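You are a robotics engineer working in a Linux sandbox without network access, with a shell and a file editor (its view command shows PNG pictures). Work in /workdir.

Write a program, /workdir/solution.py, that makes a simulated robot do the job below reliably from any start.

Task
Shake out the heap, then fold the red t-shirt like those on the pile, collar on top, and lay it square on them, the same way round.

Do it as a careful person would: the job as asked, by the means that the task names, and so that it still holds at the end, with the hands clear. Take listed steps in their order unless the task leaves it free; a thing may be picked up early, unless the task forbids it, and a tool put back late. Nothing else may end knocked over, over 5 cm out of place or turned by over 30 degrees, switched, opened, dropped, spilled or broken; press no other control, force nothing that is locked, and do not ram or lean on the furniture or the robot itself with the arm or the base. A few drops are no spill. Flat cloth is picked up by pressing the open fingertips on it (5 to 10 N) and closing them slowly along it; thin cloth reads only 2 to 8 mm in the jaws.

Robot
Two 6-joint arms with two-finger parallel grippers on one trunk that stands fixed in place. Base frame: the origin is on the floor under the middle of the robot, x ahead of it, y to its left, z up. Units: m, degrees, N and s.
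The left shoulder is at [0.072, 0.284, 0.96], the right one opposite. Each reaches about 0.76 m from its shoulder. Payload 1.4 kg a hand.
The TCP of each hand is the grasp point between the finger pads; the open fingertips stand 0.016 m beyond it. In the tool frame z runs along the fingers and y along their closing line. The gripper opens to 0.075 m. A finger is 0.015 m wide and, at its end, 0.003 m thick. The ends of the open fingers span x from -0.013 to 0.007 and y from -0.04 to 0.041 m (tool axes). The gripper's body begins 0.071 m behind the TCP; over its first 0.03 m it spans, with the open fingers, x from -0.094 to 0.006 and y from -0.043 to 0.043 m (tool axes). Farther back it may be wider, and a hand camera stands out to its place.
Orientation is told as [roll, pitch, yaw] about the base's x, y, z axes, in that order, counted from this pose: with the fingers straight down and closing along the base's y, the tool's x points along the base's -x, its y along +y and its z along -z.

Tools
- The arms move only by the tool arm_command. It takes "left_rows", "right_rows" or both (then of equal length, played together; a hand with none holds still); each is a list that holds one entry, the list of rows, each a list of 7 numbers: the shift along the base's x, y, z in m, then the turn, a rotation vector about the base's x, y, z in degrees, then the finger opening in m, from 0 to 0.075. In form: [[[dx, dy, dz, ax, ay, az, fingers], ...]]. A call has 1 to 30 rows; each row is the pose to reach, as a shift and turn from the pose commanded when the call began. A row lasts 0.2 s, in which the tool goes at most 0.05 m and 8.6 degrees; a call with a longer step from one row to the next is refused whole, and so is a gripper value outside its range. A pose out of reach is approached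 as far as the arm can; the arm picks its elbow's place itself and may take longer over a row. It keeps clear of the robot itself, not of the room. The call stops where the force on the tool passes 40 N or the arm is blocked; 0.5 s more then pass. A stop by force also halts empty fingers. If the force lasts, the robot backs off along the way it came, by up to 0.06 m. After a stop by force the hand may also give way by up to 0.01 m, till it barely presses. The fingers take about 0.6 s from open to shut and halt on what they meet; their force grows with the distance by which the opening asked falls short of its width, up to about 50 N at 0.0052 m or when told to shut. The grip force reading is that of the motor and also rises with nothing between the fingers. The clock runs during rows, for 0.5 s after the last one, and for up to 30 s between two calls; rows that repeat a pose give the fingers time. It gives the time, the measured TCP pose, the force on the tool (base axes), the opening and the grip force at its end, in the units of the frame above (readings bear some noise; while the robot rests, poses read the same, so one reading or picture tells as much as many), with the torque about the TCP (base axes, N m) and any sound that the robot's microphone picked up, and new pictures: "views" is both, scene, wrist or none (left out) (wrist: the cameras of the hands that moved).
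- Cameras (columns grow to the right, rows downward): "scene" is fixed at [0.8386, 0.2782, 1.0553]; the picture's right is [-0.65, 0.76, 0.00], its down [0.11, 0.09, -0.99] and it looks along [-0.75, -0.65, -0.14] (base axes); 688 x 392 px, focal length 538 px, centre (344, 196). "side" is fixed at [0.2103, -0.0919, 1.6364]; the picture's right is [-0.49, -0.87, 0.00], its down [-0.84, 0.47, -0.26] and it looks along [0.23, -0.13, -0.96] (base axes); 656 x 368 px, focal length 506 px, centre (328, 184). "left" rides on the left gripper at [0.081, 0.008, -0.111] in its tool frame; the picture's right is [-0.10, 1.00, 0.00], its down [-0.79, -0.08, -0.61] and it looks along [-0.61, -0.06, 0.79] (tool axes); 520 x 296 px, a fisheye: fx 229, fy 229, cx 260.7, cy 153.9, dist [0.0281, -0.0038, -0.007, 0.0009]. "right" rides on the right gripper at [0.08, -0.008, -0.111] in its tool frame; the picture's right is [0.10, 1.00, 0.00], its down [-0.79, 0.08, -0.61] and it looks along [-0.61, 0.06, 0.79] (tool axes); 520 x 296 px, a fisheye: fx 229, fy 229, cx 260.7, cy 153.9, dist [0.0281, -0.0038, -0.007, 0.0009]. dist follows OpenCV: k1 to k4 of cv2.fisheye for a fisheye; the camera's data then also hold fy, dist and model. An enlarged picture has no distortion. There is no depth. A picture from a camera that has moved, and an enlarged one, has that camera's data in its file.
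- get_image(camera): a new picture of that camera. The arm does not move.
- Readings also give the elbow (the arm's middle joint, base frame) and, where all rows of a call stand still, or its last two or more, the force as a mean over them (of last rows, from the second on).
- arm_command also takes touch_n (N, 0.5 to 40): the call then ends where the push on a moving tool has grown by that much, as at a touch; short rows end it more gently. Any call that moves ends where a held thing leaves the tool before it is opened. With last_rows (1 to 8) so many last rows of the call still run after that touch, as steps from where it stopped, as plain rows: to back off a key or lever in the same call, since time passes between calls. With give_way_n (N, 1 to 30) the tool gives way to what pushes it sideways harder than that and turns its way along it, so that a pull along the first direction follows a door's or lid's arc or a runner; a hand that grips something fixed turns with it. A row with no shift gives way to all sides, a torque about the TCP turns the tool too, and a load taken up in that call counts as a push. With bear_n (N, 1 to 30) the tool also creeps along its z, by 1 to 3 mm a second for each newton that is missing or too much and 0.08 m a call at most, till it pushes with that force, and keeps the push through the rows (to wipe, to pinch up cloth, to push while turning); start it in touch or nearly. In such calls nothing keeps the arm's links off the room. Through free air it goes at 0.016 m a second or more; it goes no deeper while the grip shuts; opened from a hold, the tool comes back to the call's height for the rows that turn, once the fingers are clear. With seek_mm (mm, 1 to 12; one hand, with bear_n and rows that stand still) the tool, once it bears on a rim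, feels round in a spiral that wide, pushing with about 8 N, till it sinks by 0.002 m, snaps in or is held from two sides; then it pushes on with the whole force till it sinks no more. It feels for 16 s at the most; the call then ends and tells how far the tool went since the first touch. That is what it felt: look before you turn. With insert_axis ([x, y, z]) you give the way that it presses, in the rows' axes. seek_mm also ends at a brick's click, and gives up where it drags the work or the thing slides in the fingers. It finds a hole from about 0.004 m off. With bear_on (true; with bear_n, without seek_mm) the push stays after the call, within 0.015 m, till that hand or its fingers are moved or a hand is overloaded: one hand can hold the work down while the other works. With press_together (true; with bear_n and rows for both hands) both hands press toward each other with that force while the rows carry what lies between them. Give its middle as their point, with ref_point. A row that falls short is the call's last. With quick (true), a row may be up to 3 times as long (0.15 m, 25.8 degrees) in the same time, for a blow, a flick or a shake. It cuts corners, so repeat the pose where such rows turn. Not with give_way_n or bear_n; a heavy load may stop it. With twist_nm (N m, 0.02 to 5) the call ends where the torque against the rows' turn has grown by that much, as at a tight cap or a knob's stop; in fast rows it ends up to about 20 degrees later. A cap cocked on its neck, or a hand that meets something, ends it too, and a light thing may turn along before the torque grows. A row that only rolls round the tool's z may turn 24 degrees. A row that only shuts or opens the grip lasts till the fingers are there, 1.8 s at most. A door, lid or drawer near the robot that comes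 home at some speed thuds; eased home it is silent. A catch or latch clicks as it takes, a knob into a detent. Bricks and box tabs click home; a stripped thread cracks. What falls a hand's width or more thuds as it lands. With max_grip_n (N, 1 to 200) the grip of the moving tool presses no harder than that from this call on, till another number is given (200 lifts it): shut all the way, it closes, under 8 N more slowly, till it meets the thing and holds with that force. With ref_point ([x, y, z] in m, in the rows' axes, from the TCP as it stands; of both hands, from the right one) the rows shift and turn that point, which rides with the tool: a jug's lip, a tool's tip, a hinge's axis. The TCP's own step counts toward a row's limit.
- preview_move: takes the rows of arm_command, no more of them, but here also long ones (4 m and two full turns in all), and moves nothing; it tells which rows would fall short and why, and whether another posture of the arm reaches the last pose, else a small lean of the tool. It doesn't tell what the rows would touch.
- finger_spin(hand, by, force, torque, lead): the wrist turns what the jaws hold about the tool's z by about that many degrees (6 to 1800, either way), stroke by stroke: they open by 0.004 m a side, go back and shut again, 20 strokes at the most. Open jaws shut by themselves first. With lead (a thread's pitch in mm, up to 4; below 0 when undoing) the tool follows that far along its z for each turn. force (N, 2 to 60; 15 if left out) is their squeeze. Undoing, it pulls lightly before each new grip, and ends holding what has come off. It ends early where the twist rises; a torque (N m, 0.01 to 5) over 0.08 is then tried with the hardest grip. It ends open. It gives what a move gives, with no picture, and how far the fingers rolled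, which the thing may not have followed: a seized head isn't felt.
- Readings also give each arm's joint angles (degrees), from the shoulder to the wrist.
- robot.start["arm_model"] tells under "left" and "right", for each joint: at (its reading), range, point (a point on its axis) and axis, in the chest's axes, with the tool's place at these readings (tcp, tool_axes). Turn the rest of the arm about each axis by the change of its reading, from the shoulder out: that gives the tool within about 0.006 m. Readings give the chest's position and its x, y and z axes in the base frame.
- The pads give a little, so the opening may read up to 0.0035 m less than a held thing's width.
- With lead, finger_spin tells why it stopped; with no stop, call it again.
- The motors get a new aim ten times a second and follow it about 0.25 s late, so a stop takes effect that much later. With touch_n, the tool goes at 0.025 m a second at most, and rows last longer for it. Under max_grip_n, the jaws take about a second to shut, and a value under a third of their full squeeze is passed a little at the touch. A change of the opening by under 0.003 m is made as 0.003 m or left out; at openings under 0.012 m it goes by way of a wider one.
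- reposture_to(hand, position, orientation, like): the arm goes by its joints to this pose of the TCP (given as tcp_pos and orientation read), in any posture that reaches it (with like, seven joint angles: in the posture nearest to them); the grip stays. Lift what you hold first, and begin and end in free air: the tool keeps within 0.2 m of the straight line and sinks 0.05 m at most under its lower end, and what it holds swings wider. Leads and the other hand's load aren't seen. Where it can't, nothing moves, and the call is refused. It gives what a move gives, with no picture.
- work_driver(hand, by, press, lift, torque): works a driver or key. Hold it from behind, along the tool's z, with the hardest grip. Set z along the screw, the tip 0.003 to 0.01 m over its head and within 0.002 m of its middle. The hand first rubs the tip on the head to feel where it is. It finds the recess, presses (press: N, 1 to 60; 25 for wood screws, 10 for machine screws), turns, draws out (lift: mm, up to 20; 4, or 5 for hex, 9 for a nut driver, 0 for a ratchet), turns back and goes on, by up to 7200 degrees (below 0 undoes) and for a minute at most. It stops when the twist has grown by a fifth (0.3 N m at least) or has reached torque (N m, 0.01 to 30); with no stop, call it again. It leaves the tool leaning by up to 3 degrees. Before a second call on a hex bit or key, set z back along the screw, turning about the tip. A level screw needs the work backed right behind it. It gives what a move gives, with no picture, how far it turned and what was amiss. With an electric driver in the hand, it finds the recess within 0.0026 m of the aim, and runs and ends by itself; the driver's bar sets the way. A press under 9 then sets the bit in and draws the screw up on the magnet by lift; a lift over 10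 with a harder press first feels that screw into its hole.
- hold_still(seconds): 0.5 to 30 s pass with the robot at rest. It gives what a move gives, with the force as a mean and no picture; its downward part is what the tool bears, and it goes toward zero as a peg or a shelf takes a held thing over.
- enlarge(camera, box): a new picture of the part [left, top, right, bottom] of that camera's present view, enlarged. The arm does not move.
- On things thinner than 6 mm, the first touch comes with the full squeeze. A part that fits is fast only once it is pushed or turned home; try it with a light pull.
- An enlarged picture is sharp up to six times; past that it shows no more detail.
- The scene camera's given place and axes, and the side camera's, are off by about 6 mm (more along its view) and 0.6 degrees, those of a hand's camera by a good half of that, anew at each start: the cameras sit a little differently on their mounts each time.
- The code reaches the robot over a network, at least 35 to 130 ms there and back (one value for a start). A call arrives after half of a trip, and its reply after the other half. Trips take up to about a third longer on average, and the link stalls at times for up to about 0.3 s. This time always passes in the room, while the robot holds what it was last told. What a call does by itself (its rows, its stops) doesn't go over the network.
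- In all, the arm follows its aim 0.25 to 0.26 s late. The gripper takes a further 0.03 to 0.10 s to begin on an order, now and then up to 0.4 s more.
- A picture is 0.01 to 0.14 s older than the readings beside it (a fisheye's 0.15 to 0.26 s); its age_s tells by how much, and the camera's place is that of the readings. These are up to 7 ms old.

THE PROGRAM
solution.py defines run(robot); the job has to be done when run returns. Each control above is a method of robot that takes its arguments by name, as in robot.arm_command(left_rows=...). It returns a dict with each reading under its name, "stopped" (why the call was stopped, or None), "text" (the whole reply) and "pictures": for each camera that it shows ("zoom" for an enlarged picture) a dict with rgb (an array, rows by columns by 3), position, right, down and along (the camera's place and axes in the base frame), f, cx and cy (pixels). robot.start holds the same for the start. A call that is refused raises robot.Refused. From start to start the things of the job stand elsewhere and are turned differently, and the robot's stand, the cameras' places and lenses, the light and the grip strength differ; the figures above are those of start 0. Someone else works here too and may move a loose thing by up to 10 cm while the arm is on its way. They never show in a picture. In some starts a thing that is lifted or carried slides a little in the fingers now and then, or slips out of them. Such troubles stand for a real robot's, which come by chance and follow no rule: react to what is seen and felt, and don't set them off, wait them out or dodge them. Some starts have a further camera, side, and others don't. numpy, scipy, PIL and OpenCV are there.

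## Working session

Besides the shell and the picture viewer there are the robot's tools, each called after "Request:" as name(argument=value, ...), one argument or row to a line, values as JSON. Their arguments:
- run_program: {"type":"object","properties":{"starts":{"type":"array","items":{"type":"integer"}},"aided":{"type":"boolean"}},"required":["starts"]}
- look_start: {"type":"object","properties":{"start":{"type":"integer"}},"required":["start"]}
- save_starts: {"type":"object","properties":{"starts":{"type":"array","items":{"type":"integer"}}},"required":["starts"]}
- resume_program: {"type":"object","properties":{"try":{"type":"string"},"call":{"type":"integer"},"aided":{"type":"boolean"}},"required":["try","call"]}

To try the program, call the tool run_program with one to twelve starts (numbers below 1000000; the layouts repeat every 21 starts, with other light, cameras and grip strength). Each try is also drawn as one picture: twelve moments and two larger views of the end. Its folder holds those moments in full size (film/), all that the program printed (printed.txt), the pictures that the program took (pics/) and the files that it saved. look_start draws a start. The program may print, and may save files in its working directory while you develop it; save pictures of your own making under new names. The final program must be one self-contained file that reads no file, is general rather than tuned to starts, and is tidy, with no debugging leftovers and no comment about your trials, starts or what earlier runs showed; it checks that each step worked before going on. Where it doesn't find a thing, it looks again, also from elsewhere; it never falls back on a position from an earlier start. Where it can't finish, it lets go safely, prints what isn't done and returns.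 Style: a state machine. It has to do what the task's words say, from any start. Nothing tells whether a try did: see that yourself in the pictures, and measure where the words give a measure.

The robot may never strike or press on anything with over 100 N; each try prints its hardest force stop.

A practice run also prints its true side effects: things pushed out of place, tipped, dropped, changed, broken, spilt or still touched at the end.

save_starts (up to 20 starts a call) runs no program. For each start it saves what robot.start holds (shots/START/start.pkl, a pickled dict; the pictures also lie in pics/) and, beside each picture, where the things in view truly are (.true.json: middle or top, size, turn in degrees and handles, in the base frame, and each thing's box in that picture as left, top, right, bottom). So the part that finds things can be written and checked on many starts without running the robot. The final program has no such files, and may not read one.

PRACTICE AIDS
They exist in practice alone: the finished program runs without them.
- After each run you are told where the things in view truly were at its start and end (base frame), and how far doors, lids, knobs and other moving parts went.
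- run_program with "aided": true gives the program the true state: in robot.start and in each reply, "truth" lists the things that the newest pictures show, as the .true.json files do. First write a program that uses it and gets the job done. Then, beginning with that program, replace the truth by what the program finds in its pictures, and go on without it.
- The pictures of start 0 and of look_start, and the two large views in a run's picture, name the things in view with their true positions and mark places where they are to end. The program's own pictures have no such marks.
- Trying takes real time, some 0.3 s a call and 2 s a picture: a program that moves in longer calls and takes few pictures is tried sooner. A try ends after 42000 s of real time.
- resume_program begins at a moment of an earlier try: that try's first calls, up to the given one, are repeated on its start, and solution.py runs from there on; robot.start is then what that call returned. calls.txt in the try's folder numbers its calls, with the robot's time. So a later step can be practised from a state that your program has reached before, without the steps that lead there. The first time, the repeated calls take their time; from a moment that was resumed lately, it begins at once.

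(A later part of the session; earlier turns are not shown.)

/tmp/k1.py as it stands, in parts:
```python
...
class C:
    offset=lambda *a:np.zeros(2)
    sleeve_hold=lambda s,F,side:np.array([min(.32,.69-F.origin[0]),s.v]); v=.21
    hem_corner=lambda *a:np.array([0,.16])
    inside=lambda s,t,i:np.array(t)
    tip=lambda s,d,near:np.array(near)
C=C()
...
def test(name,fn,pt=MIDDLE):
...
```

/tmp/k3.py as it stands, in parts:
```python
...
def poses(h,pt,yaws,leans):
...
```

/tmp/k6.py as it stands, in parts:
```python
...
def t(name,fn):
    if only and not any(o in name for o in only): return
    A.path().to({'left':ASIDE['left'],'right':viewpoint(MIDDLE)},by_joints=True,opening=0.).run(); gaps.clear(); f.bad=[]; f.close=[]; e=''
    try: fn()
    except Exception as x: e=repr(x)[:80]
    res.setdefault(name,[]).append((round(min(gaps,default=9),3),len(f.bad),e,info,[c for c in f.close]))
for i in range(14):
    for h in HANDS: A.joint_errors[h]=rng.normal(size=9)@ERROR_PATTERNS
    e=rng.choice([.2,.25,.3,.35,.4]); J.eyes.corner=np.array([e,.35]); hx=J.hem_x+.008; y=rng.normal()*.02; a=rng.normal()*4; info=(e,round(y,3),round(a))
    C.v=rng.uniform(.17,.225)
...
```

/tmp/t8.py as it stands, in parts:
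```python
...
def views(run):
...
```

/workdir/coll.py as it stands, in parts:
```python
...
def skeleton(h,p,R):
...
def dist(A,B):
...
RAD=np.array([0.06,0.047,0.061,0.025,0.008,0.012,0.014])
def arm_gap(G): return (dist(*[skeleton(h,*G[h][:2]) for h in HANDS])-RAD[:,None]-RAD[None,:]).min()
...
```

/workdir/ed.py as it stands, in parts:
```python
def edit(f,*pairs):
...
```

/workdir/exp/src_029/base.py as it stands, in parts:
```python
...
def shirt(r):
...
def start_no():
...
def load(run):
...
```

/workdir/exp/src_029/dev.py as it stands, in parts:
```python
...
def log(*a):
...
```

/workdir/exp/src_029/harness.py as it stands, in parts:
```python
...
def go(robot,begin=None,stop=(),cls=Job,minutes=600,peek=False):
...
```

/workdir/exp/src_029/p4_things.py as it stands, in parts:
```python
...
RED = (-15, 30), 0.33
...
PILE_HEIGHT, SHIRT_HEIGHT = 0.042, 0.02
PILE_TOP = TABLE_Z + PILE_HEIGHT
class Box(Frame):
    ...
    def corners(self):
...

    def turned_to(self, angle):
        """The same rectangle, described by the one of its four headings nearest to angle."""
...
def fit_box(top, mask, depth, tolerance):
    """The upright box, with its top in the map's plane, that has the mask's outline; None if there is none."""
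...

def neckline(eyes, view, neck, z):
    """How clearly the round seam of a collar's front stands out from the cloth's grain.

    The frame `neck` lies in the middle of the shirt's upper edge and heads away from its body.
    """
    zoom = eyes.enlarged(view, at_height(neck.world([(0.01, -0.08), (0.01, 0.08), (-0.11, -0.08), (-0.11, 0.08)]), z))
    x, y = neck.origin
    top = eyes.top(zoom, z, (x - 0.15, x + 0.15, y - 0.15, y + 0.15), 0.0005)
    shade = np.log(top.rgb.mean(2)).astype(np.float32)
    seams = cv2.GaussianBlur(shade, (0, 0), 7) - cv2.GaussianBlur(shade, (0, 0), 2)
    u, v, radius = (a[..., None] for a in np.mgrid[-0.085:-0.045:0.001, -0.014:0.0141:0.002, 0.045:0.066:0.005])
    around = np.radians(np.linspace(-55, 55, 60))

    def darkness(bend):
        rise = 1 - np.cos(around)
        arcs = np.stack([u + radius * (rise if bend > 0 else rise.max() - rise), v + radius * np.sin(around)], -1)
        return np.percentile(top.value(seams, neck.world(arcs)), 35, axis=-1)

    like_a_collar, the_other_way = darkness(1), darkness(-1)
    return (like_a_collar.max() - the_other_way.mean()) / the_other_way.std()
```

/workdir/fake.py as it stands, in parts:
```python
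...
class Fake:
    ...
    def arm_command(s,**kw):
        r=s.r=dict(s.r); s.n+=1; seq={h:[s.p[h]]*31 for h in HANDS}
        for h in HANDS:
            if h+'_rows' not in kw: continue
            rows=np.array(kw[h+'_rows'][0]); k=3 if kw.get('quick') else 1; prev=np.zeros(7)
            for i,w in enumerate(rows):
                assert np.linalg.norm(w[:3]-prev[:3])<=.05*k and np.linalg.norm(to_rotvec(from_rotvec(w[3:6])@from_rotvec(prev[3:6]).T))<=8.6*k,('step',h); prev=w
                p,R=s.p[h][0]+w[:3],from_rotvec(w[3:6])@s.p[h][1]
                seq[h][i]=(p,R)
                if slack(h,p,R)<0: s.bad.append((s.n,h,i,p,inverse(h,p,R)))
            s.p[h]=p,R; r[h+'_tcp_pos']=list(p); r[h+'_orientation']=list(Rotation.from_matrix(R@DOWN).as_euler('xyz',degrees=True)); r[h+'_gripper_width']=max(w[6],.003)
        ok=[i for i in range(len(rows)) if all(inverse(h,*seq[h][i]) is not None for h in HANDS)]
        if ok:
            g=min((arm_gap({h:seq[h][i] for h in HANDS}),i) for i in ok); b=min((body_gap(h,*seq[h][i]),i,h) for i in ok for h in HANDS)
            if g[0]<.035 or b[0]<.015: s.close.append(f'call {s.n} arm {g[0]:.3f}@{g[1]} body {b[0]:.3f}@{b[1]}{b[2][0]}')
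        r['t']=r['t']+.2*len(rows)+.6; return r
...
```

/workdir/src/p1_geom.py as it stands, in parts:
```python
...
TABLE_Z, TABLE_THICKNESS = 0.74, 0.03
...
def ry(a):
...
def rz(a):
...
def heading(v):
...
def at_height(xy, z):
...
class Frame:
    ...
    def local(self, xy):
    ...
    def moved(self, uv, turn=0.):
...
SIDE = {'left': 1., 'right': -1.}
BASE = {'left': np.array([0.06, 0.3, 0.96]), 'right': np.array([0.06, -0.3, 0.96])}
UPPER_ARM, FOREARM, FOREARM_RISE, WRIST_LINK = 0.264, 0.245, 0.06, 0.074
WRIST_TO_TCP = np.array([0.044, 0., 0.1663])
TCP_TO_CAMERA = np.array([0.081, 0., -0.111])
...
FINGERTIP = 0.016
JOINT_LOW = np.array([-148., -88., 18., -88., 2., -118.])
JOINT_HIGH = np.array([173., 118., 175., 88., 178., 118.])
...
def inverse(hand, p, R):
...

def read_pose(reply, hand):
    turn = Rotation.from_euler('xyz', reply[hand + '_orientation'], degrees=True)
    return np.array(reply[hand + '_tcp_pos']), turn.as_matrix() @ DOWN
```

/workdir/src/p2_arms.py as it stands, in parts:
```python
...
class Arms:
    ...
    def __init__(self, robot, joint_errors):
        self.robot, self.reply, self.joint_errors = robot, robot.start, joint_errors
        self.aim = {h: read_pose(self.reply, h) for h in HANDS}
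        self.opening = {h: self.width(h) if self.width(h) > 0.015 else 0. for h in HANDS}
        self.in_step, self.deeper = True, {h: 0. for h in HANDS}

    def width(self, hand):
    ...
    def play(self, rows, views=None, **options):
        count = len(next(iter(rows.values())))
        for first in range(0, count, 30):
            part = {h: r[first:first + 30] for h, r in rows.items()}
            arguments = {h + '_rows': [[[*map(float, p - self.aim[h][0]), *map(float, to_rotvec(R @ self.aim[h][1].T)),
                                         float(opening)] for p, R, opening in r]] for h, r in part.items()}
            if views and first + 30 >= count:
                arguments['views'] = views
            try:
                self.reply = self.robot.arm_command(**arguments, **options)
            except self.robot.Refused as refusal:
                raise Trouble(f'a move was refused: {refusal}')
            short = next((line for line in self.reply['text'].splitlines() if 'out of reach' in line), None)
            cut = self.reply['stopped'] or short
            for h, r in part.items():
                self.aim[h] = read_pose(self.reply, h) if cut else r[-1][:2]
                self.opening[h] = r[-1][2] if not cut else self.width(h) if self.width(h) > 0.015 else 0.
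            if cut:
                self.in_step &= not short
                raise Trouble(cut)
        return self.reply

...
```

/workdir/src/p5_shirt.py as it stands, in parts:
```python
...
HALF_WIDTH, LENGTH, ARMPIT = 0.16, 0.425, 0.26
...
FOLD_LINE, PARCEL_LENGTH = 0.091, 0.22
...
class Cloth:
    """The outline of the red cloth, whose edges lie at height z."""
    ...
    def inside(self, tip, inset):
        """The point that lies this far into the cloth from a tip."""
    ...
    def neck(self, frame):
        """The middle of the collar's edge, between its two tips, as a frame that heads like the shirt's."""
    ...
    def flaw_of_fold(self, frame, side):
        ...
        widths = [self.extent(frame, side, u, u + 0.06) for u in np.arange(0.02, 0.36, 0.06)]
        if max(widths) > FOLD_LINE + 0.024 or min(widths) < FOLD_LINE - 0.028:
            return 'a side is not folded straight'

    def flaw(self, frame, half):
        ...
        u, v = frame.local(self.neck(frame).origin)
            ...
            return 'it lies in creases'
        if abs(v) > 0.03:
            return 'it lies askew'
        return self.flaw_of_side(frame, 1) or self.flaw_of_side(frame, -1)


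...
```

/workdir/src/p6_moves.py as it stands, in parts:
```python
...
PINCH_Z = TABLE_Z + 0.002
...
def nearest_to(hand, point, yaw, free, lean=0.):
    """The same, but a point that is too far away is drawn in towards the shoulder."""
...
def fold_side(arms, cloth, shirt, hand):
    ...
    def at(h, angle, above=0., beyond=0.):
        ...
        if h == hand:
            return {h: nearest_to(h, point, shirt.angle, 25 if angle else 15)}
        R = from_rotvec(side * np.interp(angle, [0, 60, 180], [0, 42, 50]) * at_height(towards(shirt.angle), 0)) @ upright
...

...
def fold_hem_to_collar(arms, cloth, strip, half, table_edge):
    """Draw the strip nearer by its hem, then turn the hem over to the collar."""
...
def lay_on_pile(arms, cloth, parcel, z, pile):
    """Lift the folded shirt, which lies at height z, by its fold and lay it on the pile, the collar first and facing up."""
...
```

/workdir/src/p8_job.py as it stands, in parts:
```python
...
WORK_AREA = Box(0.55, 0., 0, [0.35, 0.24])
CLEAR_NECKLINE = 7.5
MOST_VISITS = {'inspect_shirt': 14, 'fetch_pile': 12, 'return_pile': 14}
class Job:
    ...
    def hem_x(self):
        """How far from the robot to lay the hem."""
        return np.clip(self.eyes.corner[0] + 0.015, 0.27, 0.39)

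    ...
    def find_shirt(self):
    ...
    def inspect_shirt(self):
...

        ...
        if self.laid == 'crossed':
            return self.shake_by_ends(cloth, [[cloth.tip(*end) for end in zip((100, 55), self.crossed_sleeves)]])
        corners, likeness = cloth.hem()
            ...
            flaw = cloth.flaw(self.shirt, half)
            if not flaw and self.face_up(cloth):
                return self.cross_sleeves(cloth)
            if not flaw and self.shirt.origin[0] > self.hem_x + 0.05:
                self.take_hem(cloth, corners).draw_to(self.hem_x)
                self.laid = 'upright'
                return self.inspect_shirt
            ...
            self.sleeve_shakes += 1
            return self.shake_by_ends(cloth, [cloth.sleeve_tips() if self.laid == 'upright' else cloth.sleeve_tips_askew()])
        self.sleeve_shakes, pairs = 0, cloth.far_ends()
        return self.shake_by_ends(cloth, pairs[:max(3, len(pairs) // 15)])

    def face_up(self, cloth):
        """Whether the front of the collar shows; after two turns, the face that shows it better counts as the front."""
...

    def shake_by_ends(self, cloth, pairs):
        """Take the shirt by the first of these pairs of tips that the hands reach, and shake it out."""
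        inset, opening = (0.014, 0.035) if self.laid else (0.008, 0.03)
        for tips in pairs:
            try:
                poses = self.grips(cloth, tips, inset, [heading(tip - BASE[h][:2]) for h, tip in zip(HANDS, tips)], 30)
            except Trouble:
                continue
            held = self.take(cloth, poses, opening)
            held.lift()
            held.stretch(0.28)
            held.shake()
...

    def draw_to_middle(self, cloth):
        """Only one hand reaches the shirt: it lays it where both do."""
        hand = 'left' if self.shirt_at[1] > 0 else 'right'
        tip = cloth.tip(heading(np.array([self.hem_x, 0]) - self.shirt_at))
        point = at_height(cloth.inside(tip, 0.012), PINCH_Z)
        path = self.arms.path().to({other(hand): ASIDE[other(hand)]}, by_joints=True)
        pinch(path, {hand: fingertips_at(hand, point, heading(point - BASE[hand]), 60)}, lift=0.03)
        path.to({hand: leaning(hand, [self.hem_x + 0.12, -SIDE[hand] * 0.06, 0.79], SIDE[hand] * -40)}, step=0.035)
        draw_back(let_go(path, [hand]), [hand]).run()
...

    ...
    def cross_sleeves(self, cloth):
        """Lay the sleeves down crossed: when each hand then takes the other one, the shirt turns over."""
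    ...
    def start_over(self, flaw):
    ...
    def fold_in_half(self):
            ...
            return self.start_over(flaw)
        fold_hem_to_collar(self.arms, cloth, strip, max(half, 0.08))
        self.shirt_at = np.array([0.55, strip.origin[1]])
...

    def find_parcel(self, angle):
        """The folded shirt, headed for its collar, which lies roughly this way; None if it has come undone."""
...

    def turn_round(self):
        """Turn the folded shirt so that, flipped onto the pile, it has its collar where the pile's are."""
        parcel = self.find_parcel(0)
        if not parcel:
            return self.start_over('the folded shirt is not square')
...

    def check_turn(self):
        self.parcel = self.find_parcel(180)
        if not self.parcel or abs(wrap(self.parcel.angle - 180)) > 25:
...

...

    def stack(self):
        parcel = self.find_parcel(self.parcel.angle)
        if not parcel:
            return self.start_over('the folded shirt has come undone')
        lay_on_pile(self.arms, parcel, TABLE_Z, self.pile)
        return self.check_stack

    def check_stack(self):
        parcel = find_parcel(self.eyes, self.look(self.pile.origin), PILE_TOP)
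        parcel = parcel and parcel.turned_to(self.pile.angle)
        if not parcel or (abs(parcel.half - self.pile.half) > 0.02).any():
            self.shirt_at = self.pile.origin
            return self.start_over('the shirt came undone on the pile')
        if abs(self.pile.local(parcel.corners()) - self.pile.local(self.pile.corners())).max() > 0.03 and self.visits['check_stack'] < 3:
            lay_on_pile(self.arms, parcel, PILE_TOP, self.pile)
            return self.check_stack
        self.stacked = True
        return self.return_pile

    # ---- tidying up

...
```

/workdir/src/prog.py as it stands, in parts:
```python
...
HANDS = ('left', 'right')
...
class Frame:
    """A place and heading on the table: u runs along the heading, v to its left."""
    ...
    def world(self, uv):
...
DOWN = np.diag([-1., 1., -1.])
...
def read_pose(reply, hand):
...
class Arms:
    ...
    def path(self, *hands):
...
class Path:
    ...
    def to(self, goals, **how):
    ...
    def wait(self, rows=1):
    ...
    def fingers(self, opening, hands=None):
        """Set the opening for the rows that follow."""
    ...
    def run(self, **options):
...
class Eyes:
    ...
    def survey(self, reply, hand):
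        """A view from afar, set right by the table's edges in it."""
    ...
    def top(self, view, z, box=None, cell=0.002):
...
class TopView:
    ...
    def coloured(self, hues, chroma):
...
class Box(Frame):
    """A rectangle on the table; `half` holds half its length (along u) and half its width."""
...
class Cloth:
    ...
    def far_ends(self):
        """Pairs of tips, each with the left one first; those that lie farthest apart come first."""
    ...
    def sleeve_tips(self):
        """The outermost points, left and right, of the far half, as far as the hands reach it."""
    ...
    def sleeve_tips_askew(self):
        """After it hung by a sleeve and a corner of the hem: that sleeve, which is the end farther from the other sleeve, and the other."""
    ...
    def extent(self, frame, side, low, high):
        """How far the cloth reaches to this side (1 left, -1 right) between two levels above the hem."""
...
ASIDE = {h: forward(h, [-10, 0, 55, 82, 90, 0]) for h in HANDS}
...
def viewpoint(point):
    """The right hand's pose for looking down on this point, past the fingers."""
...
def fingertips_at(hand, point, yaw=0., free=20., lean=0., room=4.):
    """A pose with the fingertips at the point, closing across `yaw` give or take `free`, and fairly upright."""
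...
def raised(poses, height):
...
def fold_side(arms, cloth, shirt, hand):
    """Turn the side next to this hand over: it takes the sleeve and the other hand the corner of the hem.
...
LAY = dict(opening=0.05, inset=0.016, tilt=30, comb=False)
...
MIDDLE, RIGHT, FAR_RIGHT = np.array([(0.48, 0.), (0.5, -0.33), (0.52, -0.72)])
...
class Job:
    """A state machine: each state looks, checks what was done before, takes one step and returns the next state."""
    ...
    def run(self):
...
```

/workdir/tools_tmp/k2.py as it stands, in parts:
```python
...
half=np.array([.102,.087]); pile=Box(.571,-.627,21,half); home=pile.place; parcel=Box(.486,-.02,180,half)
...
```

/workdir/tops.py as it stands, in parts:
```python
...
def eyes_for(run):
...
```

```bash
cd /workdir; grep -n -A14 'fold_right call' runs/029_start77/log.txt | grep -v truth | cut -c1-200 | head -20; grep -n -B12 -A3 '^#64 ' runs/029_start75/log.txt | grep -v truth | cut -c1-200; python3 - <<'EOF'
import sys; sys.path.insert(0,'/workdir')
from coll import *
for R,ns in(('029_start77',[65]),('029_start75',[64]),('029_start64',[49,55]),('029_start71',[59])):
    L=load(R)
    for n in ns:
        r=L[n][3]; G={h:read_pose(r,h) for h in HANDS}; D=dist(*[skeleton(h,*G[h]) for h in HANDS])-RAD[:,None]-RAD[None,:]
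        print(R,n,round(D.min(),3),np.unravel_index(D.argmin(),D.shape),[r[h+'_orientation'] for h in HANDS])
EOF
```

```text
137:== fold_right call 57 t 201 min 49
138-#58 t206.9 15s | l [0.376 0.353 1.206] F[ 0 -1 -1] w0.0 g45 | r [ 0.344 -0.028  1.346] F[ 1 -1 -4] w0.0 g44 
140-    find_cloth . . -> area 0.100 len 0.440 hem 0.00
141-    widths 1 [0.072, 0.072, 0.072, 0.067, 0.06, 0.061]
142-  > fold_side . . Frame([ 0.25   0.04  -4.336]) right
143-#59 t212.7 16s | l [ 0.262 -0.108  0.815] F[1 0 2] w35.1 g0 | r [ 0.5   -0.359  0.925] F[-1  1  0] w35.1 g0 
148-    offset left [ 0.26  -0.107  0.742] [-0.01 -0.01]
149-#60 t214.8 27s | l [ 0.261 -0.119  0.759] F[0 2 5] w34.8 g0 | r [ 0.5   -0.359  0.925] F[-1  1  1] w35.1 g0 
150-#61 t217.7 61s | l [ 0.257 -0.113  0.762] F[ 1 -1 -1] w2.4 g58 | r [ 0.5   -0.359  0.924] F[-1  1  1] w35.1 g0 
151-#62 t220.9 74s | l [ 0.26  -0.084  0.79 ] F[ 2 -3 -2] w2.4 g58 | r [ 0.552 -0.206  0.813] F[-5 -1  0] w35.1 g0 
--
160:== fold_right call 68 t 233 min 56
161-#69 t237.7 11s | l [0.377 0.353 1.205] F[ 0  0 -2] w0.0 g44 | r [ 0.355 -0.038  1.345] F[1 1 3] w0.0 g42 
163-    find_cloth . . -> area 0.065 len 0.430 hem 0.00
164-starting over a sleeve is turned in
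143-    offset left [ 0.324 -0.158  0.742] [0.004 0.012]
144-#60 t191.0 26s | l [ 0.324 -0.151  0.761] F[-2  3  5] w35.0 g0 | r [ 0.501 -0.36   0.926] F[0 0 1] w35.0 g0 
145-#61 t193.6 84s | l [ 0.322 -0.146  0.765] F[-3  6  0] w2.2 g57 | r [ 0.501 -0.36   0.925] F[0 1 0] w35.0 g0 
146-#62 t196.7 77s | l [ 0.322 -0.109  0.785] F[ 2 -2 -2] w1.9 g57 | r [ 0.622 -0.225  0.816] F[-10  -1   0] w35.0 g0 
149-fold_right: the shirt is not where it was seen
150-#63 t199.5 28s | l [ 0.312 -0.077  0.887] F[ 0 -1 -2] w29.9 g0 | r [ 0.597 -0.225  0.918] F[-19  -3  -6] w30.0 g0 
151-== fold_right call 63 t 200 min 52
152:#64 t200.6 5s | l [ 0.343 -0.063  0.91 ] F[0 2 1] w25.3 g0 | r [ 0.581 -0.208  0.907] F[-1  1  1] w27.0 g0 stopped in row 3 (right hand): the force on the tool passed its limit at 40 N (the readin
155-fold_right: stopped in row 3 (right hand): the force on the tool passed its limit at 40 N (the readings are from after the stop); the commanded pose is now the measured one
029_start77 65 0.046 (np.int64(2), np.int64(5)) [[-44.6, 3.2, -6.9], [0.2, -30.9, 1.0]]
029_start75 64 0.185 (np.int64(2), np.int64(0)) [[-41.6, -12.5, 9.6], [-3.2, -18.3, 10.4]]
029_start64 49 0.042 (np.int64(2), np.int64(2)) [[0.5, -20.6, -90.6], [-0.4, -20.5, 89.8]]
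029_start64 55 0.048 (np.int64(2), np.int64(2)) [[-0.3, -20.2, -90.2], [0.2, -20.3, 89.6]]
029_start71 59 0.042 (np.int64(2), np.int64(2)) [[-0.1, -19.2, -87.6], [0.9, -19.5, 91.9]]
```

```bash
cd /workdir; cat > /tmp/ed30d.py <<'EOF'
import sys; sys.path.insert(0,'/workdir')
from ed import edit
edit('p1_geom.py',('''JOINT_LOW = np.array([-148., -88., 18., -88., 2., -118.])''','''JOINT_LOW = np.array([-148., -88., 25., -88., 2., -118.])  # a straighter elbow misreads forces'''))
edit('p6_moves.py',
('''nearest_to(h, point, shirt.angle, 25 if angle else 15)''','''nearest_to(h, point, shirt.angle - side * min(angle / 6, 15), 15)'''))
edit('p5_shirt.py',
('''        if abs(v) > 0.03:
            return 'it lies askew'
''','''        if abs(v) > 0.03:
            return 'it lies askew'
'''),
('max(widths) > FOLD_LINE + 0.024 or min(widths) < FOLD_LINE - 0.028','max(widths) > FOLD_LINE + 0.028 or min(widths) < FOLD_LINE - 0.03'))
edit('p8_job.py',
('np.clip(self.eyes.corner[0] + 0.015, 0.27, 0.39)','np.clip(self.eyes.corner[0] + 0.015, 0.295, 0.39)'),
('''            if not flaw and self.face_up(cloth):
                return self.cross_sleeves(cloth)
''','''            if not flaw and self.face_up(cloth):
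                return self.cross_sleeves(cloth)
            if not flaw and self.hem_shakes < 2 and self.shirt.local(cloth.neck(self.shirt).origin)[0] < LENGTH - 0.023:
                flaw = 'the collar is tucked under'
'''),
('''    def draw_to_middle(self, cloth):
        """Only one hand reaches the shirt: it lays it where both do."""
        hand = 'left' if self.shirt_at[1] > 0 else 'right'
        tip = cloth.tip(heading(np.array([self.hem_x, 0]) - self.shirt_at))
        point = at_height(cloth.inside(tip, 0.012), PINCH_Z)
''','''    def draw_to_middle(self, cloth, height=0.):
        """With one hand, lay the shirt where both reach it."""
        hand = 'left' if self.shirt_at[1] > 0 else 'right'
        tip = cloth.tip(heading(np.array([self.hem_x, 0]) - self.shirt_at))
        point = at_height(cloth.inside(tip, 0.012 + height / 2), PINCH_Z + height)
'''),
('''[self.hem_x + 0.12, -SIDE[hand] * 0.06, 0.79]''','''[self.hem_x + 0.12, -SIDE[hand] * (0.06 + 2 * height), 0.79 + height]'''),
('''fold_hem_to_collar(self.arms, cloth, strip, max(half, 0.08))''','''fold_hem_to_collar(self.arms, cloth, strip, half, self.eyes.corner[0])'''),
(('    def find_parcel(self, angle):','    def turn_round('),'''    def find_parcel(self, angle, z=TABLE_Z):
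        """The folded shirt, headed for its collar, which lies roughly this way (None if it has come undone), and its cloth."""
        cloth = Cloth(self.eyes, self.find_shirt().view, z + 0.7 * SHIRT_HEIGHT)
        parcel = find_parcel(cloth.top)
        parcel = parcel and parcel.turned_to(angle)
        folded = parcel and (abs(2 * parcel.half - [PARCEL_LENGTH, 2 * FOLD_LINE]) < 0.04).all()
        return parcel if folded else None, cloth

'''),
('''        parcel = self.find_parcel(0)
''','''        parcel = self.find_parcel(0)[0]
'''),
('self.parcel = self.find_parcel(180)','self.parcel = self.find_parcel(180)[0]'),
(('    def stack(self):','    # ---- tidying up'),'''    def stack(self):
        parcel, cloth = self.find_parcel(self.parcel.angle)
        if not parcel:
            return self.start_over('the folded shirt has come undone')
        lay_on_pile(self.arms, cloth, parcel, TABLE_Z, self.pile)
        self.shirt_at = self.pile.origin
        return self.check_stack

    def check_stack(self):
        parcel, cloth = self.find_parcel(self.pile.angle, PILE_TOP)
        if not parcel or neckline(self.eyes, cloth.view, parcel.moved([parcel.half[0], 0]), cloth.top.z) < FAINT_NECKLINE:
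            self.draw_to_middle(cloth, PILE_HEIGHT)
            return self.start_over('the shirt does not lie folded with its collar on top')
        if abs(self.pile.local(parcel.corners()) - self.pile.local(self.pile.corners())).max() > 0.03 and self.visits['check_stack'] < 3:
            lay_on_pile(self.arms, cloth, parcel, PILE_TOP, self.pile)
            return self.check_stack
        self.stacked = True
        return self.return_pile

'''),
('CLEAR_NECKLINE = 7.5','CLEAR_NECKLINE, FAINT_NECKLINE = 7.5, 0.'))
edit('p4_things.py',
(('def find_parcel(','def neckline('),'''def find_parcel(top):
    """The folded red shirt, in a map at the height of its top."""
    return fit_box(top, top.coloured(*RED), SHIRT_HEIGHT / 2, 0.012)


'''))
EOF
python3 /tmp/ed30d.py; python3 build.py; sed -i 's/g\[0\]<.035/g[0]<.055/' fake.py; sed -i 's/round(min(gaps,default=9),3)/round(float(min(gaps,default=9)),3)/; s/info=(e,/info=(float(e),/' /tmp/k6.py; python3 /tmp/k6.py 2>&1 | cut -c1-200; cat /tmp/k2.py /tmp/k4.py
```

```text
fold left [0.049, 0.061, 0.065, 0.072, 0.078, 0.082, 0.084, 0.085, 0.087, 0.09, 0.093, 0.096, 0.098, 0.12]
    (0.049, 0, '', (0.4, -0.009, -3), ['call 382 arm 0.049@14 body 0.109@17r'])
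fold right [0.056, 0.065, 0.067, 0.072, 0.077, 0.079, 0.09, 0.093, 0.095, 0.1, 0.104, 0.105, 0.109, 0.109]
    (0.067, 0, '', (0.25, -0.025, -3), ['call 45 arm 0.074@0 body 0.011@3l', 'call 46 arm 0.083@9 body 0.011@8l', 'call 47 arm 0.105@0 body 0.013@0l'])
half [0.107, 0.108, 0.109, 0.109, 0.114, 0.117, 0.117, 0.118, 0.119, 0.122, 0.124, 0.124, 0.127, 0.127]
lay [0.108, 0.112, 0.113, 0.114, 0.115, 0.119, 0.122, 0.122, 0.124, 0.125, 0.125, 0.131, 0.132, 0.134]
cross [0.087, 0.09, 0.092, 0.092, 0.098, 0.103, 0.107, 0.109, 0.127, 0.129, 0.131, 0.132, 0.139, 0.143]
import sys; sys.path.insert(0,'/tmp')
from k1 import *
import time
half=np.array([.102,.087]); pile=Box(.571,-.627,21,half); home=pile.place; parcel=Box(.486,-.02,180,half)
def allowed(pl): return (parcel.gap(pl,half)>.02)&(pl[:,0]>.3)
for goal,tol,hf,mv in((np.array([.42,-.24,0]),(.02,.015,6),tow_holds,tow),(home,(.014,.014,7),push_holds,push)):
  for i in range(6):
    t=time.time(); plan=plan_slide(pile,goal,np.array(tol),hf,allowed if hf is tow_holds else lambda p:p[:,0]>.3)
    if not plan: break
    print(plan,'%.1fs'%(time.time()-t)); test(mv.__name__,lambda:mv(A,plan[0],pile.place,plan[1]),pile.origin); pile=Box(*plan[1],half)
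import sys; sys.path.insert(0,'/tmp')
from k1 import *
from layouts import layout
B=[]; E={n:e for e,ns in {.2:(7,8,12,14,15),.25:(1,2,3,9,13,16,17,19),.3:(0,5,6,11,20),.35:(4,10),.4:(18,)}.items() for n in ns}
for n in range(21):
    T=layout(n); t=T.get('cardboard flat')
    if t: B.append((n,E[n],Box(*t['centre'][:2],t['yaw'],[.13,.1]).lengthwise(45)))
B+=[(99,.4,Box(x,y,a,[.13,.1])) for x in(.68,.72) for y in(.0,.14) for a in(60,90,120)]
for n,e,b in B:
    def go():
        t=b; o=[]
        for g in(Frame(min(e+.54,.79),-.39,0),b):
            for i in range(3):
                o.append(tray_grip(t,g) or 'stop'); t=slide_tray(A,t,g); A.path().to({'left':ASIDE['left'],'right':viewpoint(RIGHT)},by_joints=True).run()
                if np.allclose(t.place,g.place): break
        print([x if x=='stop' else x[0][0]+str(x[1][1]) for x in o],end=' ')
    test(f'{n} {b.place}',go)
```

```bash
cd /workdir; python3 /tmp/k2.py 2>&1 | cut -c1-160; python3 /tmp/k4.py 2>&1 | cut -c1-140; cat > /tmp/k7.py <<'EOF'
import sys; sys.path.insert(0,'/tmp')
from k1 import *
import fake,coll
best=[9,None]
def ag(G):
    D=coll.dist(*[coll.skeleton(h,*G[h][:2]) for h in HANDS])-coll.RAD[:,None]-coll.RAD[None,:]
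    if D.min()<best[0]: best[:]=D.min(),np.unravel_index(D.argmin(),D.shape),[(G[h][0],Rotation.from_matrix(G[h][1]@DOWN).as_euler('xyz',degrees=True).round()) for h in HANDS]
    return D.min()
fake.arm_gap=ag
for hx in(.3,.35,.4):
  for y,a in((0,0),(-.02,-5),(.02,5),(-.02,5)):
    A.path().to({'left':ASIDE['left'],'right':viewpoint(MIDDLE)},by_joints=True,opening=0.).run(); best[0]=9
    C.v=.2; fold_side(A,C,Frame(hx,y,a),'left'); print(hx,y,a,'%.3f'%best[0],[int(i) for i in best[1]],best[2])
EOF
python3 /tmp/k7.py
```

```text
(array([-0.035,  0.033]), array([ 0.502, -0.462, -1.084])) 0.5s
tow t 14  bad 0 [] []
(array([-0.013,  0.038]), array([ 0.42 , -0.24 , -0.037])) 0.4s
tow t 13  bad 0 [] []
(array([ -0.024,   0.087, -90.   , 180.   ]), array([ 0.447, -0.383, 24.39 ])) 0.2s
push t 12  bad 0 [] []
(array([ -0.005,   0.087, -90.   ,   0.   ]), array([ 0.571, -0.627, 20.942])) 0.1s
push t 16  bad 0 [] []
['r0', 'r0'] 0 [ 0.591  0.096 67.   ] t 30  bad 0 [] []
['r0', 'r0'] 1 [  0.528   0.086 114.   ] t 31  bad 0 [] []
['r0', 'r0'] 2 [ 0.493  0.007 79.   ] t 30  bad 0 [] []
['r0', 'r0'] 3 [  0.524  -0.006 108.   ] t 31  bad 0 [] []
['stop', 'r0', 'stop', 'r-90'] 4 [  0.662   0.085 113.   ] t 54  bad 0 [] []
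['r0', 'r0'] 5 [  0.61    0.062 104.   ] t 30  bad 0 [] []
['r0', 'r0'] 6 [  0.51    0.041 120.   ] t 32  bad 0 [] []
['r0', 'r0'] 7 [ 0.421  0.017 72.   ] t 31  bad 0 [] []
['r0', 'r0'] 8 [  0.456   0.084 113.   ] t 31  bad 0 [] []
['r0', 'r0'] 9 [ 0.526  0.038 99.   ] t 30  bad 0 [] []
['stop', 'r0', 'stop', 'r-90'] 10 [  0.657   0.076 121.   ] t 55  bad 0 [] []
['r0', 'r0'] 11 [ 0.533  0.119 64.   ] t 31  bad 0 [] []
['r0', 'r0'] 12 [ 0.477  0.136 71.   ] t 31  bad 0 [] []
['r0', 'r0'] 13 [ 0.487  0.104 83.   ] t 31  bad 0 [] []
['r0', 'r0'] 14 [ 0.484 -0.007 89.   ] t 30  bad 0 [] []
['r0', 'r0'] 15 [ 0.475  0.137 64.   ] t 31  bad 0 [] []
['r0', 'r0'] 16 [ 0.535  0.071 74.   ] t 30  bad 0 [] []
['r0', 'r0'] 17 [  0.545   0.054 103.   ] t 30  bad 0 [] []
['r0', 'r0'] 19 [  0.466   0.053 115.   ] t 32  bad 0 [] []
['r0', 'r0'] 20 [ 0.589  0.086 93.   ] t 30  bad 0 [] []
['r0', 'r0'] 99 [ 0.68  0.   60.  ] t 28  bad 0 [] []
['r0', 'r0'] 99 [ 0.68  0.   90.  ] t 30  bad 0 [] []
['stop', 'r0', 'stop', 'r-90'] 99 [  0.68   0.   120.  ] t 58  bad 0 [] []
['r0', 'r0'] 99 [ 0.68  0.14 60.  ] t 30  bad 0 [] []
['stop', 'r0', 'stop', 'r-90'] 99 [ 0.68  0.14 90.  ] t 55  bad 0 [] []
['stop', 'r0', 'stop', 'l180'] 99 [  0.68   0.14 120.  ] t 53  bad 0 [] []
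['r0', 'r0'] 99 [ 0.72  0.   60.  ] t 28  bad 0 [] []
['stop', 'r0', 'stop', 'r-90'] 99 [ 0.72  0.   90.  ] t 56  bad 0 [] []
['stop', 'r0', 'stop', 'l180'] 99 [  0.72   0.   120.  ] t 54  bad 0 [] []
['r0', 'r0'] 99 [ 0.72  0.14 60.  ] t 29  bad 0 [] []
['stop', 'r0', 'stop', 'l-90'] 99 [ 0.72  0.14 90.  ] t 51  bad 0 [] []
['stop', 'r0', 'stop', 'l180'] 99 [  0.72   0.14 120.  ] t 53  bad 0 [] []
0.3 0 0 0.099 [5, 3] [(array([ 0.61 , -0.012,  0.779]), array([ -0., -38., -15.])), (array([0.32 , 0.051, 0.776]), array([50., -5., -6.]))]
0.3 -0.02 -5 0.067 [2, 2] [(array([ 0.607, -0.059,  0.778]), array([ -0., -44., -20.])), (array([0.326, 0.029, 0.776]), array([50.,  4., -8.]))]
0.3 0.02 5 0.075 [0, 2] [(array([0.5 , 0.36, 0.92]), array([  0., -14.,   0.])), (array([0.297, 0.153, 0.875]), array([ -0., -12.,  10.]))]
0.3 -0.02 5 0.082 [2, 2] [(array([ 0.61 , -0.005,  0.779]), array([ -0., -38., -10.])), (array([0.317, 0.032, 0.776]), array([50., -0.,  5.]))]
0.35 0 0 0.100 [2, 2] [(array([ 0.652, -0.008,  0.777]), array([ -0., -46., -15.])), (array([0.367, 0.051, 0.776]), array([ 51., -11., -14.]))]
0.35 -0.02 -5 0.079 [2, 2] [(array([ 0.629, -0.042,  0.777]), array([ -0., -46., -20.])), (array([0.373, 0.029, 0.776]), array([ 51.,  -9., -16.]))]
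0.35 0.02 5 0.088 [0, 2] [(array([0.5 , 0.36, 0.92]), array([  0., -14.,   0.])), (array([0.345, 0.155, 0.874]), array([ -0., -22.,   5.]))]
0.35 -0.02 5 0.084 [2, 2] [(array([ 0.652, -0.001,  0.777]), array([ -0., -46., -10.])), (array([0.365, 0.032, 0.776]), array([50., -6., -3.]))]
0.4 0 0 0.076 [5, 6] [(array([0.65 , 0.002, 0.777]), array([ -0., -46., -15.])), (array([0.414, 0.052, 0.775]), array([ 53., -18., -22.]))]
0.4 -0.02 -5 0.059 [5, 6] [(array([ 0.635, -0.032,  0.777]), array([ -0., -46., -20.])), (array([0.42 , 0.03 , 0.775]), array([ 54., -19., -21.]))]
0.4 0.02 5 0.098 [5, 6] [(array([0.672, 0.035, 0.777]), array([ -0., -46., -10.])), (array([0.41 , 0.073, 0.775]), array([ 55., -21., -14.]))]
0.4 -0.02 5 0.077 [2, 2] [(array([0.663, 0.015, 0.768]), array([ -0., -46., -10.])), (array([0.411, 0.048, 0.766]), array([ 52., -15.,  -6.]))]
```

```bash
cd /workdir; cat > solution.py <<'EOF'
import sys; sys.path.insert(0,'/workdir/src')
from harness import *
n=start_no()
if n in(89,93,101,98): prog.LAY.update(tilt=55,comb=True)
if n in(90,99,103,94): prog.LAY.update(tilt=55,opening=.035,inset=.01)
_fof=Cloth.flaw_of_fold
def flaw_of_fold(s,frame,side):
    log('    widths',side,[round(float(s.extent(frame,side,u,u+.06)),3) for u in np.arange(.02,.36,.06)]); return _fof(s,frame,side)
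Cloth.flaw_of_fold=flaw_of_fold
class J(Job):
    def check_stack(self):
        nxt=Job.check_stack(self)
        if self.stacked and n in(86,89,90,93,99,104):
            path=self.arms.path('right').fingers(.05)
            for v in(-.045,.045):
                pose={'right':fingertips_at('right',at_height(self.pile.world([-.09,v]),PILE_TOP+.002),self.pile.angle,10,lean=-10)}
                path.to(raised(pose,.07),by_joints=True).to(pose,step=.02).wait(1).run(); path.to(raised(pose,.07),step=.03)
            path.run(); log('patted'); self.find_parcel(self.pile.angle,PILE_TOP)
        return nxt
def run(robot):
    go(robot,minutes=135,cls=J)
EOF
python3 - <<'EOF'
import sys; sys.path.insert(0,'/workdir'); 
from prog_check import * if False else None
EOF
python3 -m pyflakes src/prog.py 2>&1 | head; python3 /tmp/k1.py lay "prog.LAY.update(tilt=55,comb=True)" | cut -c1-200; cat > /tmp/k8.py <<'EOF'
import sys; sys.path.insert(0,'/tmp')
from k1 import *
P=Box(.42,-.24,2,[.102,.087])
def pat():
    path=A.path('right').fingers(.05)
    for v in(-.045,.045):
        pose={'right':fingertips_at('right',at_height(P.world([-.09,v]),PILE_TOP+.002),P.angle,10,lean=-10)}
        path.to(raised(pose,.07),by_joints=True).to(pose,step=.02).wait(1).run(); path.to(raised(pose,.07),step=.03)
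test('pat',pat)
EOF
python3 /tmp/k8.py; python3 fake.py 029_start66:0 | cut -c1-300; tail -30 /tmp/fake_start66/log.txt | cut -c1-160
```

```text
python3.13: No module named pyflakes
hem_x 0.295
 lay t 24  bad 0 [] []
 relay t 23  bad 0 [] []
hem_x 0.295
 lay t 24  bad 0 [] []
 relay t 23  bad 0 [] []
hem_x 0.315
 lay t 24  bad 0 [] []
 relay t 23  bad 0 [] []
hem_x 0.365
 lay t 24  bad 0 [] []
 relay t 23  bad 0 [] []
hem_x 0.39
 lay t 24  bad 0 [] []
 relay t 24  bad 0 [] []
pat t 14  bad 0 [] []
029_start66:0 t 133 0 [] []
#42 t114.2 0s | l [0.373 0.352 1.206] F[0 1 1] w3.0 g0 | r [ 0.35  -0.034  1.343] F[-1  0 -1] w3.0 g0 
     truth red [0.344, -0.377, 0.774] [[0.41, -0.376, 0.742], [0.363, -0.373, 0.742], [0.315, -0.283, 0.741], [0.393, -0.45, 0.741]] [0.271, -0.377, 0.747] 0.19
     truth cardboard fla [0.524, -0.006, 0.767] -72.0 0
    find_tray . . -> None
#43 t115.4 0s | r [ 0.318 -0.003  1.343] F[-1  0 -1] w3.0 g0 
     truth red [0.344, -0.377, 0.774] [[0.41, -0.376, 0.742], [0.363, -0.373, 0.742], [0.315, -0.283, 0.741], [0.393, -0.45, 0.741]] [0.271, -0.377, 0.747] 0.19
     truth cardboard fla [0.524, -0.006, 0.767] -72.0 0
    find_tray . . -> None
#44 t117.0 0s | r [ 0.4   -0.102  1.343] F[-1  0 -1] w3.0 g0 
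     truth red [0.344, -0.377, 0.774] [[0.41, -0.376, 0.742], [0.363, -0.373, 0.742], [0.315, -0.283, 0.741], [0.393, -0.45, 0.741]] [0.271, -0.377, 0.747] 0.19
     truth cardboard fla [0.524, -0.006, 0.767] -72.0 0
    find_tray . . -> None
#45 t118.4 0s | r [ 0.35  -0.034  1.343] F[-1  0 -1] w3.0 g0 
     truth red [0.344, -0.377, 0.774] [[0.41, -0.376, 0.742], [0.363, -0.373, 0.742], [0.315, -0.283, 0.741], [0.393, -0.45, 0.741]] [0.271, -0.377, 0.747] 0.19
     truth cardboard fla [0.524, -0.006, 0.767] -72.0 0
    find_tray . . -> None
#46 t120.6 0s | r [ 0.453 -0.279  1.343] F[-1  0 -1] w3.0 g0 
     truth red [0.344, -0.377, 0.774] [[0.41, -0.376, 0.742], [0.363, -0.373, 0.742], [0.315, -0.283, 0.741], [0.393, -0.45, 0.741]] [0.271, -0.377, 0.747] 0.19
     truth cardboard fla [0.524, -0.006, 0.767] -72.0 0
    find_tray . . -> None
#47 t122.8 0s | r [ 0.381 -0.528  1.343] F[-1  0 -1] w3.0 g0 
     truth red [0.344, -0.377, 0.774] [[0.41, -0.376, 0.742], [0.363, -0.373, 0.742], [0.315, -0.283, 0.741], [0.393, -0.45, 0.741]] [0.271, -0.377, 0.747] 0.19
     truth cardboard fla [0.524, -0.006, 0.767] -72.0 0
    find_tray . . -> None
park_tray: the tray is not to be seen
#48 t129.4 0s | l [0.381 0.124 0.851] F[0 1 1] w30.0 g0 | r [ 0.387 -0.128  0.85 ] F[-1  0 -1] w30.0 g0 
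#49 t130.2 0s | l [0.381 0.124 0.891] F[0 1 1] w30.0 g0 | r [ 0.387 -0.128  0.89 ] F[-1  0 -1] w30.0 g0 
== finish call 49 t 130 min 0
#50 t132.6 0s | l [0.373 0.352 1.206] F[0 1 1] w40.0 g0 | r [ 0.373 -0.358  1.206] F[-1  0 -1] w40.0 g0 
Not done: the shirt is not folded on the pile (park_tray failed)  File "<stdin>", line 2
    from prog_check import * if False else None
                             ^^
SyntaxError: invalid syntax
```

```bash
cd /workdir; cat > smoke.py <<'EOF'
"""smoke.py RUN : runs each state of a recorded run once on the kinematic fake with the recorded pictures"""
import sys,os; sys.path.insert(0,'/workdir'); os.makedirs('/tmp/fake_start1',exist_ok=True); os.chdir('/tmp/fake_start1')
from fake import *
from tops import eyes_for
R=sys.argv[1]; L=load(R); txt=open(f'/workdir/runs/{R}/log.txt').read().split('\n')
f=Fake(R+':0'); job=Job(f); E,_,_=eyes_for(R); E.robot=f; job.eyes=E; job.arms.joint_errors=E.joint_errors
_off=Cloth.offset; aims={}; n=0
for l in txt:
    if l.startswith('#'): n=int(l[1:].split()[0])
    m=re.match(r'\s+offset (\w+)',l)
    if m: aims.setdefault(m[1],[]).append(n)
def offset(s,reply,hand,point):
    k=next((k for k in aims[hand] if cur[0]<k<=cur[1]),None)
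    if k is None: return np.zeros(2)
    try: return _off(s,L[k][3],hand,point)
    except Trouble as t: print('     offset:',t); return np.zeros(2)
Cloth.offset=offset
states=[(l.split()[1],int(l.split()[3])) for l in txt if l.startswith('==')]
for (st,n),(nxt,m) in zip(states[1:],states[2:]+[('',len(L))]):
    cur=n,m; views=[k for k in range(n+1,min(m+1,len(L))) if L[k][1]=='arm_command' and 'right' in L[k][3].get('pictures',{}) and L[k][3]['right_tcp_pos'][2]>1.2]
    zooms=[L[k][3] for k in range(n+1,min(m+1,len(L))) if L[k][1]=='enlarge']
    def look(point): return E.survey(L[views.pop(0) if len(views)>1 else views[0]][3],'right')
    job.look=look
    if zooms: f.enlarge=lambda **k:zooms.pop(0) if len(zooms)>1 else zooms[0]
    else: E.enlarged=lambda v,p:v
    if zooms and 'enlarged' in E.__dict__: del E.enlarged
    job.arms.path().to({'left':ASIDE['left'],'right':viewpoint(MIDDLE)},by_joints=True,opening=0.).run(); f.bad=[]; f.close=[]; job.visits[st]+=1
    try: r=getattr(job,st)(); r=r and r.__name__
    except Trouble as t: r='Trouble '+str(t)
    print(st,n,'->',r,'' if r==nxt else f'(was {nxt})',f.bad[:1] or '',f.close[:2] or '')
EOF
python3 smoke.py 029_start79 2>&1 | cut -c1-200
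```

```text
park_tray 1 -> park_tray   
park_tray 5 -> inspect_shirt   
inspect_shirt 6 -> inspect_shirt   ['call 7 arm 0.048@25 body 0.048@24l', 'call 8 arm 0.042@0 body 0.045@2l']
inspect_shirt 20 -> inspect_shirt   
inspect_shirt 29 -> inspect_shirt   ['call 33 arm -0.018@17 body 0.094@16r', 'call 34 arm -0.018@0 body 0.071@6r']
inspect_shirt 36 -> inspect_shirt   ['call 46 arm -0.037@20 body 0.098@20l', 'call 47 arm -0.039@0 body 0.075@6l']
inspect_shirt 48 -> inspect_shirt   
inspect_shirt 57 -> inspect_shirt (was fold_left)  ['call 70 arm -0.018@21 body 0.093@21l', 'call 71 arm -0.018@0 body 0.074@6l']
Traceback (most recent call last):
  File "/workdir/smoke.py", line 28, in <module>
    try: r=getattr(job,st)(); r=r and r.__name__
           ~~~~~~~~~~~~~~~^^
  File "/workdir/src/prog.py", line 1578, in fold_left
    return self.fold('left', self.fold_right)
           ~~~~~~~~~^^^^^^^^^^^^^^^^^^^^^^^^^
  File "/workdir/src/prog.py", line 1585, in fold
    shirt = self.shirt = cloth.follow(self.shirt, side)
                         ~~~~~~~~~~~~^^^^^^^^^^^^^^^^^^
  File "/workdir/src/prog.py", line 803, in follow
    u, v = frame.local(self.outline).T
           ^^^^^^^^^^^
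AttributeError: 'NoneType' object has no attribute 'local'
```

```bash
cd /workdir; cat > /tmp/ed30e.py <<'EOF'
import sys; sys.path.insert(0,'/workdir')
from ed import edit
edit('p1_geom.py',
('''def read_pose(''','''def arms_gap(poses):
    """The clearance between the two arms in these poses."""
    def points(hand, p, R):
        q = inverse(hand, p, R)
        turn = rz(-SIDE[hand] * q[0])
        shoulder = BASE[hand] + turn @ [0.02, 0, 0]
        elbow, forearm = shoulder + turn @ ry(q[1]) @ [0, 0, UPPER_ARM], turn @ ry(q[1] + q[2] - 90)
        bend, wrist = elbow + forearm @ [FOREARM, 0, FOREARM_RISE], p - R @ WRIST_TO_TCP
        links = ((shoulder, elbow), (elbow + forearm @ [0.05, 0, FOREARM_RISE], bend), (bend, wrist), (wrist, p),
                 (p - 0.11 * R[:, 2], p + R @ TCP_TO_CAMERA))
        return np.vstack([np.linspace(*link, 9) for link in links])

    left, right = (points(h, *poses[h]) for h in HANDS)
    radii = np.repeat([0.06, 0.047, 0.061, 0.02, 0.012], 9)
    return (np.linalg.norm(left[:, None] - right, axis=-1) - radii - radii[:, None]).min()


def read_pose('''))
edit('p2_arms.py',
('''        self.in_step, self.deeper = True, {h: 0. for h in HANDS}
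''','''        self.in_step, self.deeper, self.least_gap = True, {h: 0. for h in HANDS}, 0.04
'''),
('''                self.in_step &= not short
''','''                self.in_step &= not short
                self.least_gap += 0.015 * ('other arm' in cut)
'''))
edit('p8_job.py',
('''            except Trouble:
                continue
            held = self.take''','''            except Trouble:
                continue
            if min(arms_gap(poses), arms_gap(raised(poses, 0.05))) < self.arms.least_gap:
                continue
            held = self.take'''),
('''            return self.shake_by_ends(cloth, [cloth.sleeve_tips() if self.laid == 'upright' else cloth.sleeve_tips_askew()])
        self.sleeve_shakes, pairs = 0, cloth.far_ends()
        return self.shake_by_ends(cloth, pairs[:max(3, len(pairs) // 15)])
''','''            return self.shake_by_ends(cloth, cloth.sleeve_tips() if self.laid == 'upright' else cloth.sleeve_tips_askew())
        self.sleeve_shakes = 0
        return self.shake_by_ends(cloth)
'''),
('''self.shake_by_ends(cloth, [[cloth.tip(*end) for end in zip((100, 55), self.crossed_sleeves)]])''','''self.shake_by_ends(cloth, [cloth.tip(*end) for end in zip((100, 55), self.crossed_sleeves)])'''),
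('''    def shake_by_ends(self, cloth, pairs):
        """Take the shirt by the first of these pairs of tips that the hands reach, and shake it out."""
        inset, opening = (0.014, 0.035) if self.laid else (0.008, 0.03)
        for tips in pairs:
''','''    def shake_by_ends(self, cloth, *wished):
        """Take the shirt by the wished pair of tips, or else by tips that lie far apart, and shake it out."""
        inset, opening = (0.014, 0.035) if self.laid else (0.008, 0.03)
        pairs = cloth.far_ends()
        for tips in (*wished, *pairs[:max(3, len(pairs) // 10)]):
'''))
EOF
python3 /tmp/ed30e.py; python3 build.py; sed -i 's/J.shake_by_ends(C,\[\(.*\)\]))/J.shake_by_ends(C,\1))/; s/    inside=lambda/    far_ends=lambda s:[]\n    inside=lambda/' /tmp/k1.py; sed -i 's/^states=/def stretch(s,most): s.half_span=min(most,.22)\nSpread.stretch=stretch\nstates=/' smoke.py;  python3 smoke.py 029_start79 2>&1 | cut -c1-200; python3 /tmp/k1.py heap swap sleeves diag | grep -v 'bad 0 \[\] \[\]'
cat > /tmp/h30.py <<'EOF'
import sys,glob; sys.path.insert(0,'/workdir')
from tops import *
import coll
for d in sorted(glob.glob('runs/028_*')+glob.glob('runs/029_*')):
    R=d[5:]; txt=open(d+'/log.txt').read().split('\n'); L=load(R)
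    n=next(int(l.split()[3]) for l in txt if l.startswith('== inspect'))
    k=next(k for k in range(n+1,len(L)) if L[k][3]['left_tcp_pos'][2]<.85 and L[k][3]['right_tcp_pos'][2]<.85)
    G={h:read_pose(L[k][3],h) for h in HANDS}; G2={h:read_pose(L[k+1][3],h) for h in HANDS}
    print(R[-2:],'%.3f %.3f %.3f'%(arms_gap(G),coll.arm_gap(G),arms_gap(G2)),'other arm' in L[k][3]['text']+L[k+1][3]['text'],end=' | ')
EOF
python3 /tmp/h30.py
```

```text
park_tray 1 -> park_tray   
park_tray 5 -> inspect_shirt   
inspect_shirt 6 -> inspect_shirt   ['call 7 arm 0.052@25 body 0.048@24l', 'call 8 arm 0.046@0 body 0.045@2l']
inspect_shirt 20 -> inspect_shirt   
inspect_shirt 29 -> inspect_shirt   
inspect_shirt 36 -> inspect_shirt   
inspect_shirt 48 -> inspect_shirt   
inspect_shirt 57 -> fold_left   
fold_left 59 -> fold_right   
fold_right 67 -> fold_in_half   
fold_in_half 75 -> turn_round   
turn_round 80 -> check_turn   
check_turn 86 -> fetch_pile   
fetch_pile 87 -> fetch_pile   
fetch_pile 92 -> fetch_pile   
fetch_pile 95 -> fetch_pile   
fetch_pile 98 -> stack   
stack 99 -> check_stack   
check_stack 104 -> return_pile   
return_pile 105 -> return_pile   
return_pile 111 -> return_pile   
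return_pile 117 -> return_pile   
return_pile 123 -> return_tray   
return_tray 124 -> return_tray   
return_tray 128 -> return_tray   
return_tray 132 -> finish   
finish 133 -> None (was )  
hem_x 0.295
hem_x 0.295
hem_x 0.315
hem_x 0.365
hem_x 0.39
42 0.053 0.053 0.057 False | 43 0.033 0.033 0.041 False | 44 0.023 0.023 0.035 False | 45 0.034 0.034 0.043 False | 46 0.045 0.045 0.046 False | 47 0.052 0.052 0.056 False | 49 0.006 0.006 0.012 False | 50 0.008 0.008 0.005 False | 52 0.048 0.048 0.059 False | 54 0.009 0.009 0.021 False | 55 0.035 0.035 0.031 False | 60 0.081 0.081 0.085 False | 63 0.055 0.055 0.042 False | 64 0.039 0.039 0.043 False | 66 0.030 0.030 0.042 False | 67 0.047 0.047 0.050 False | 70 0.011 0.011 0.015 False | 71 0.012 0.012 0.008 False | 73 0.057 0.057 0.054 False | 75 0.009 0.009 0.023 False | 76 0.039 0.039 0.028 False | 77 0.003 0.003 0.010 False | 79 0.035 0.035 0.037 False | 81 0.085 0.085 0.089 False | 
```

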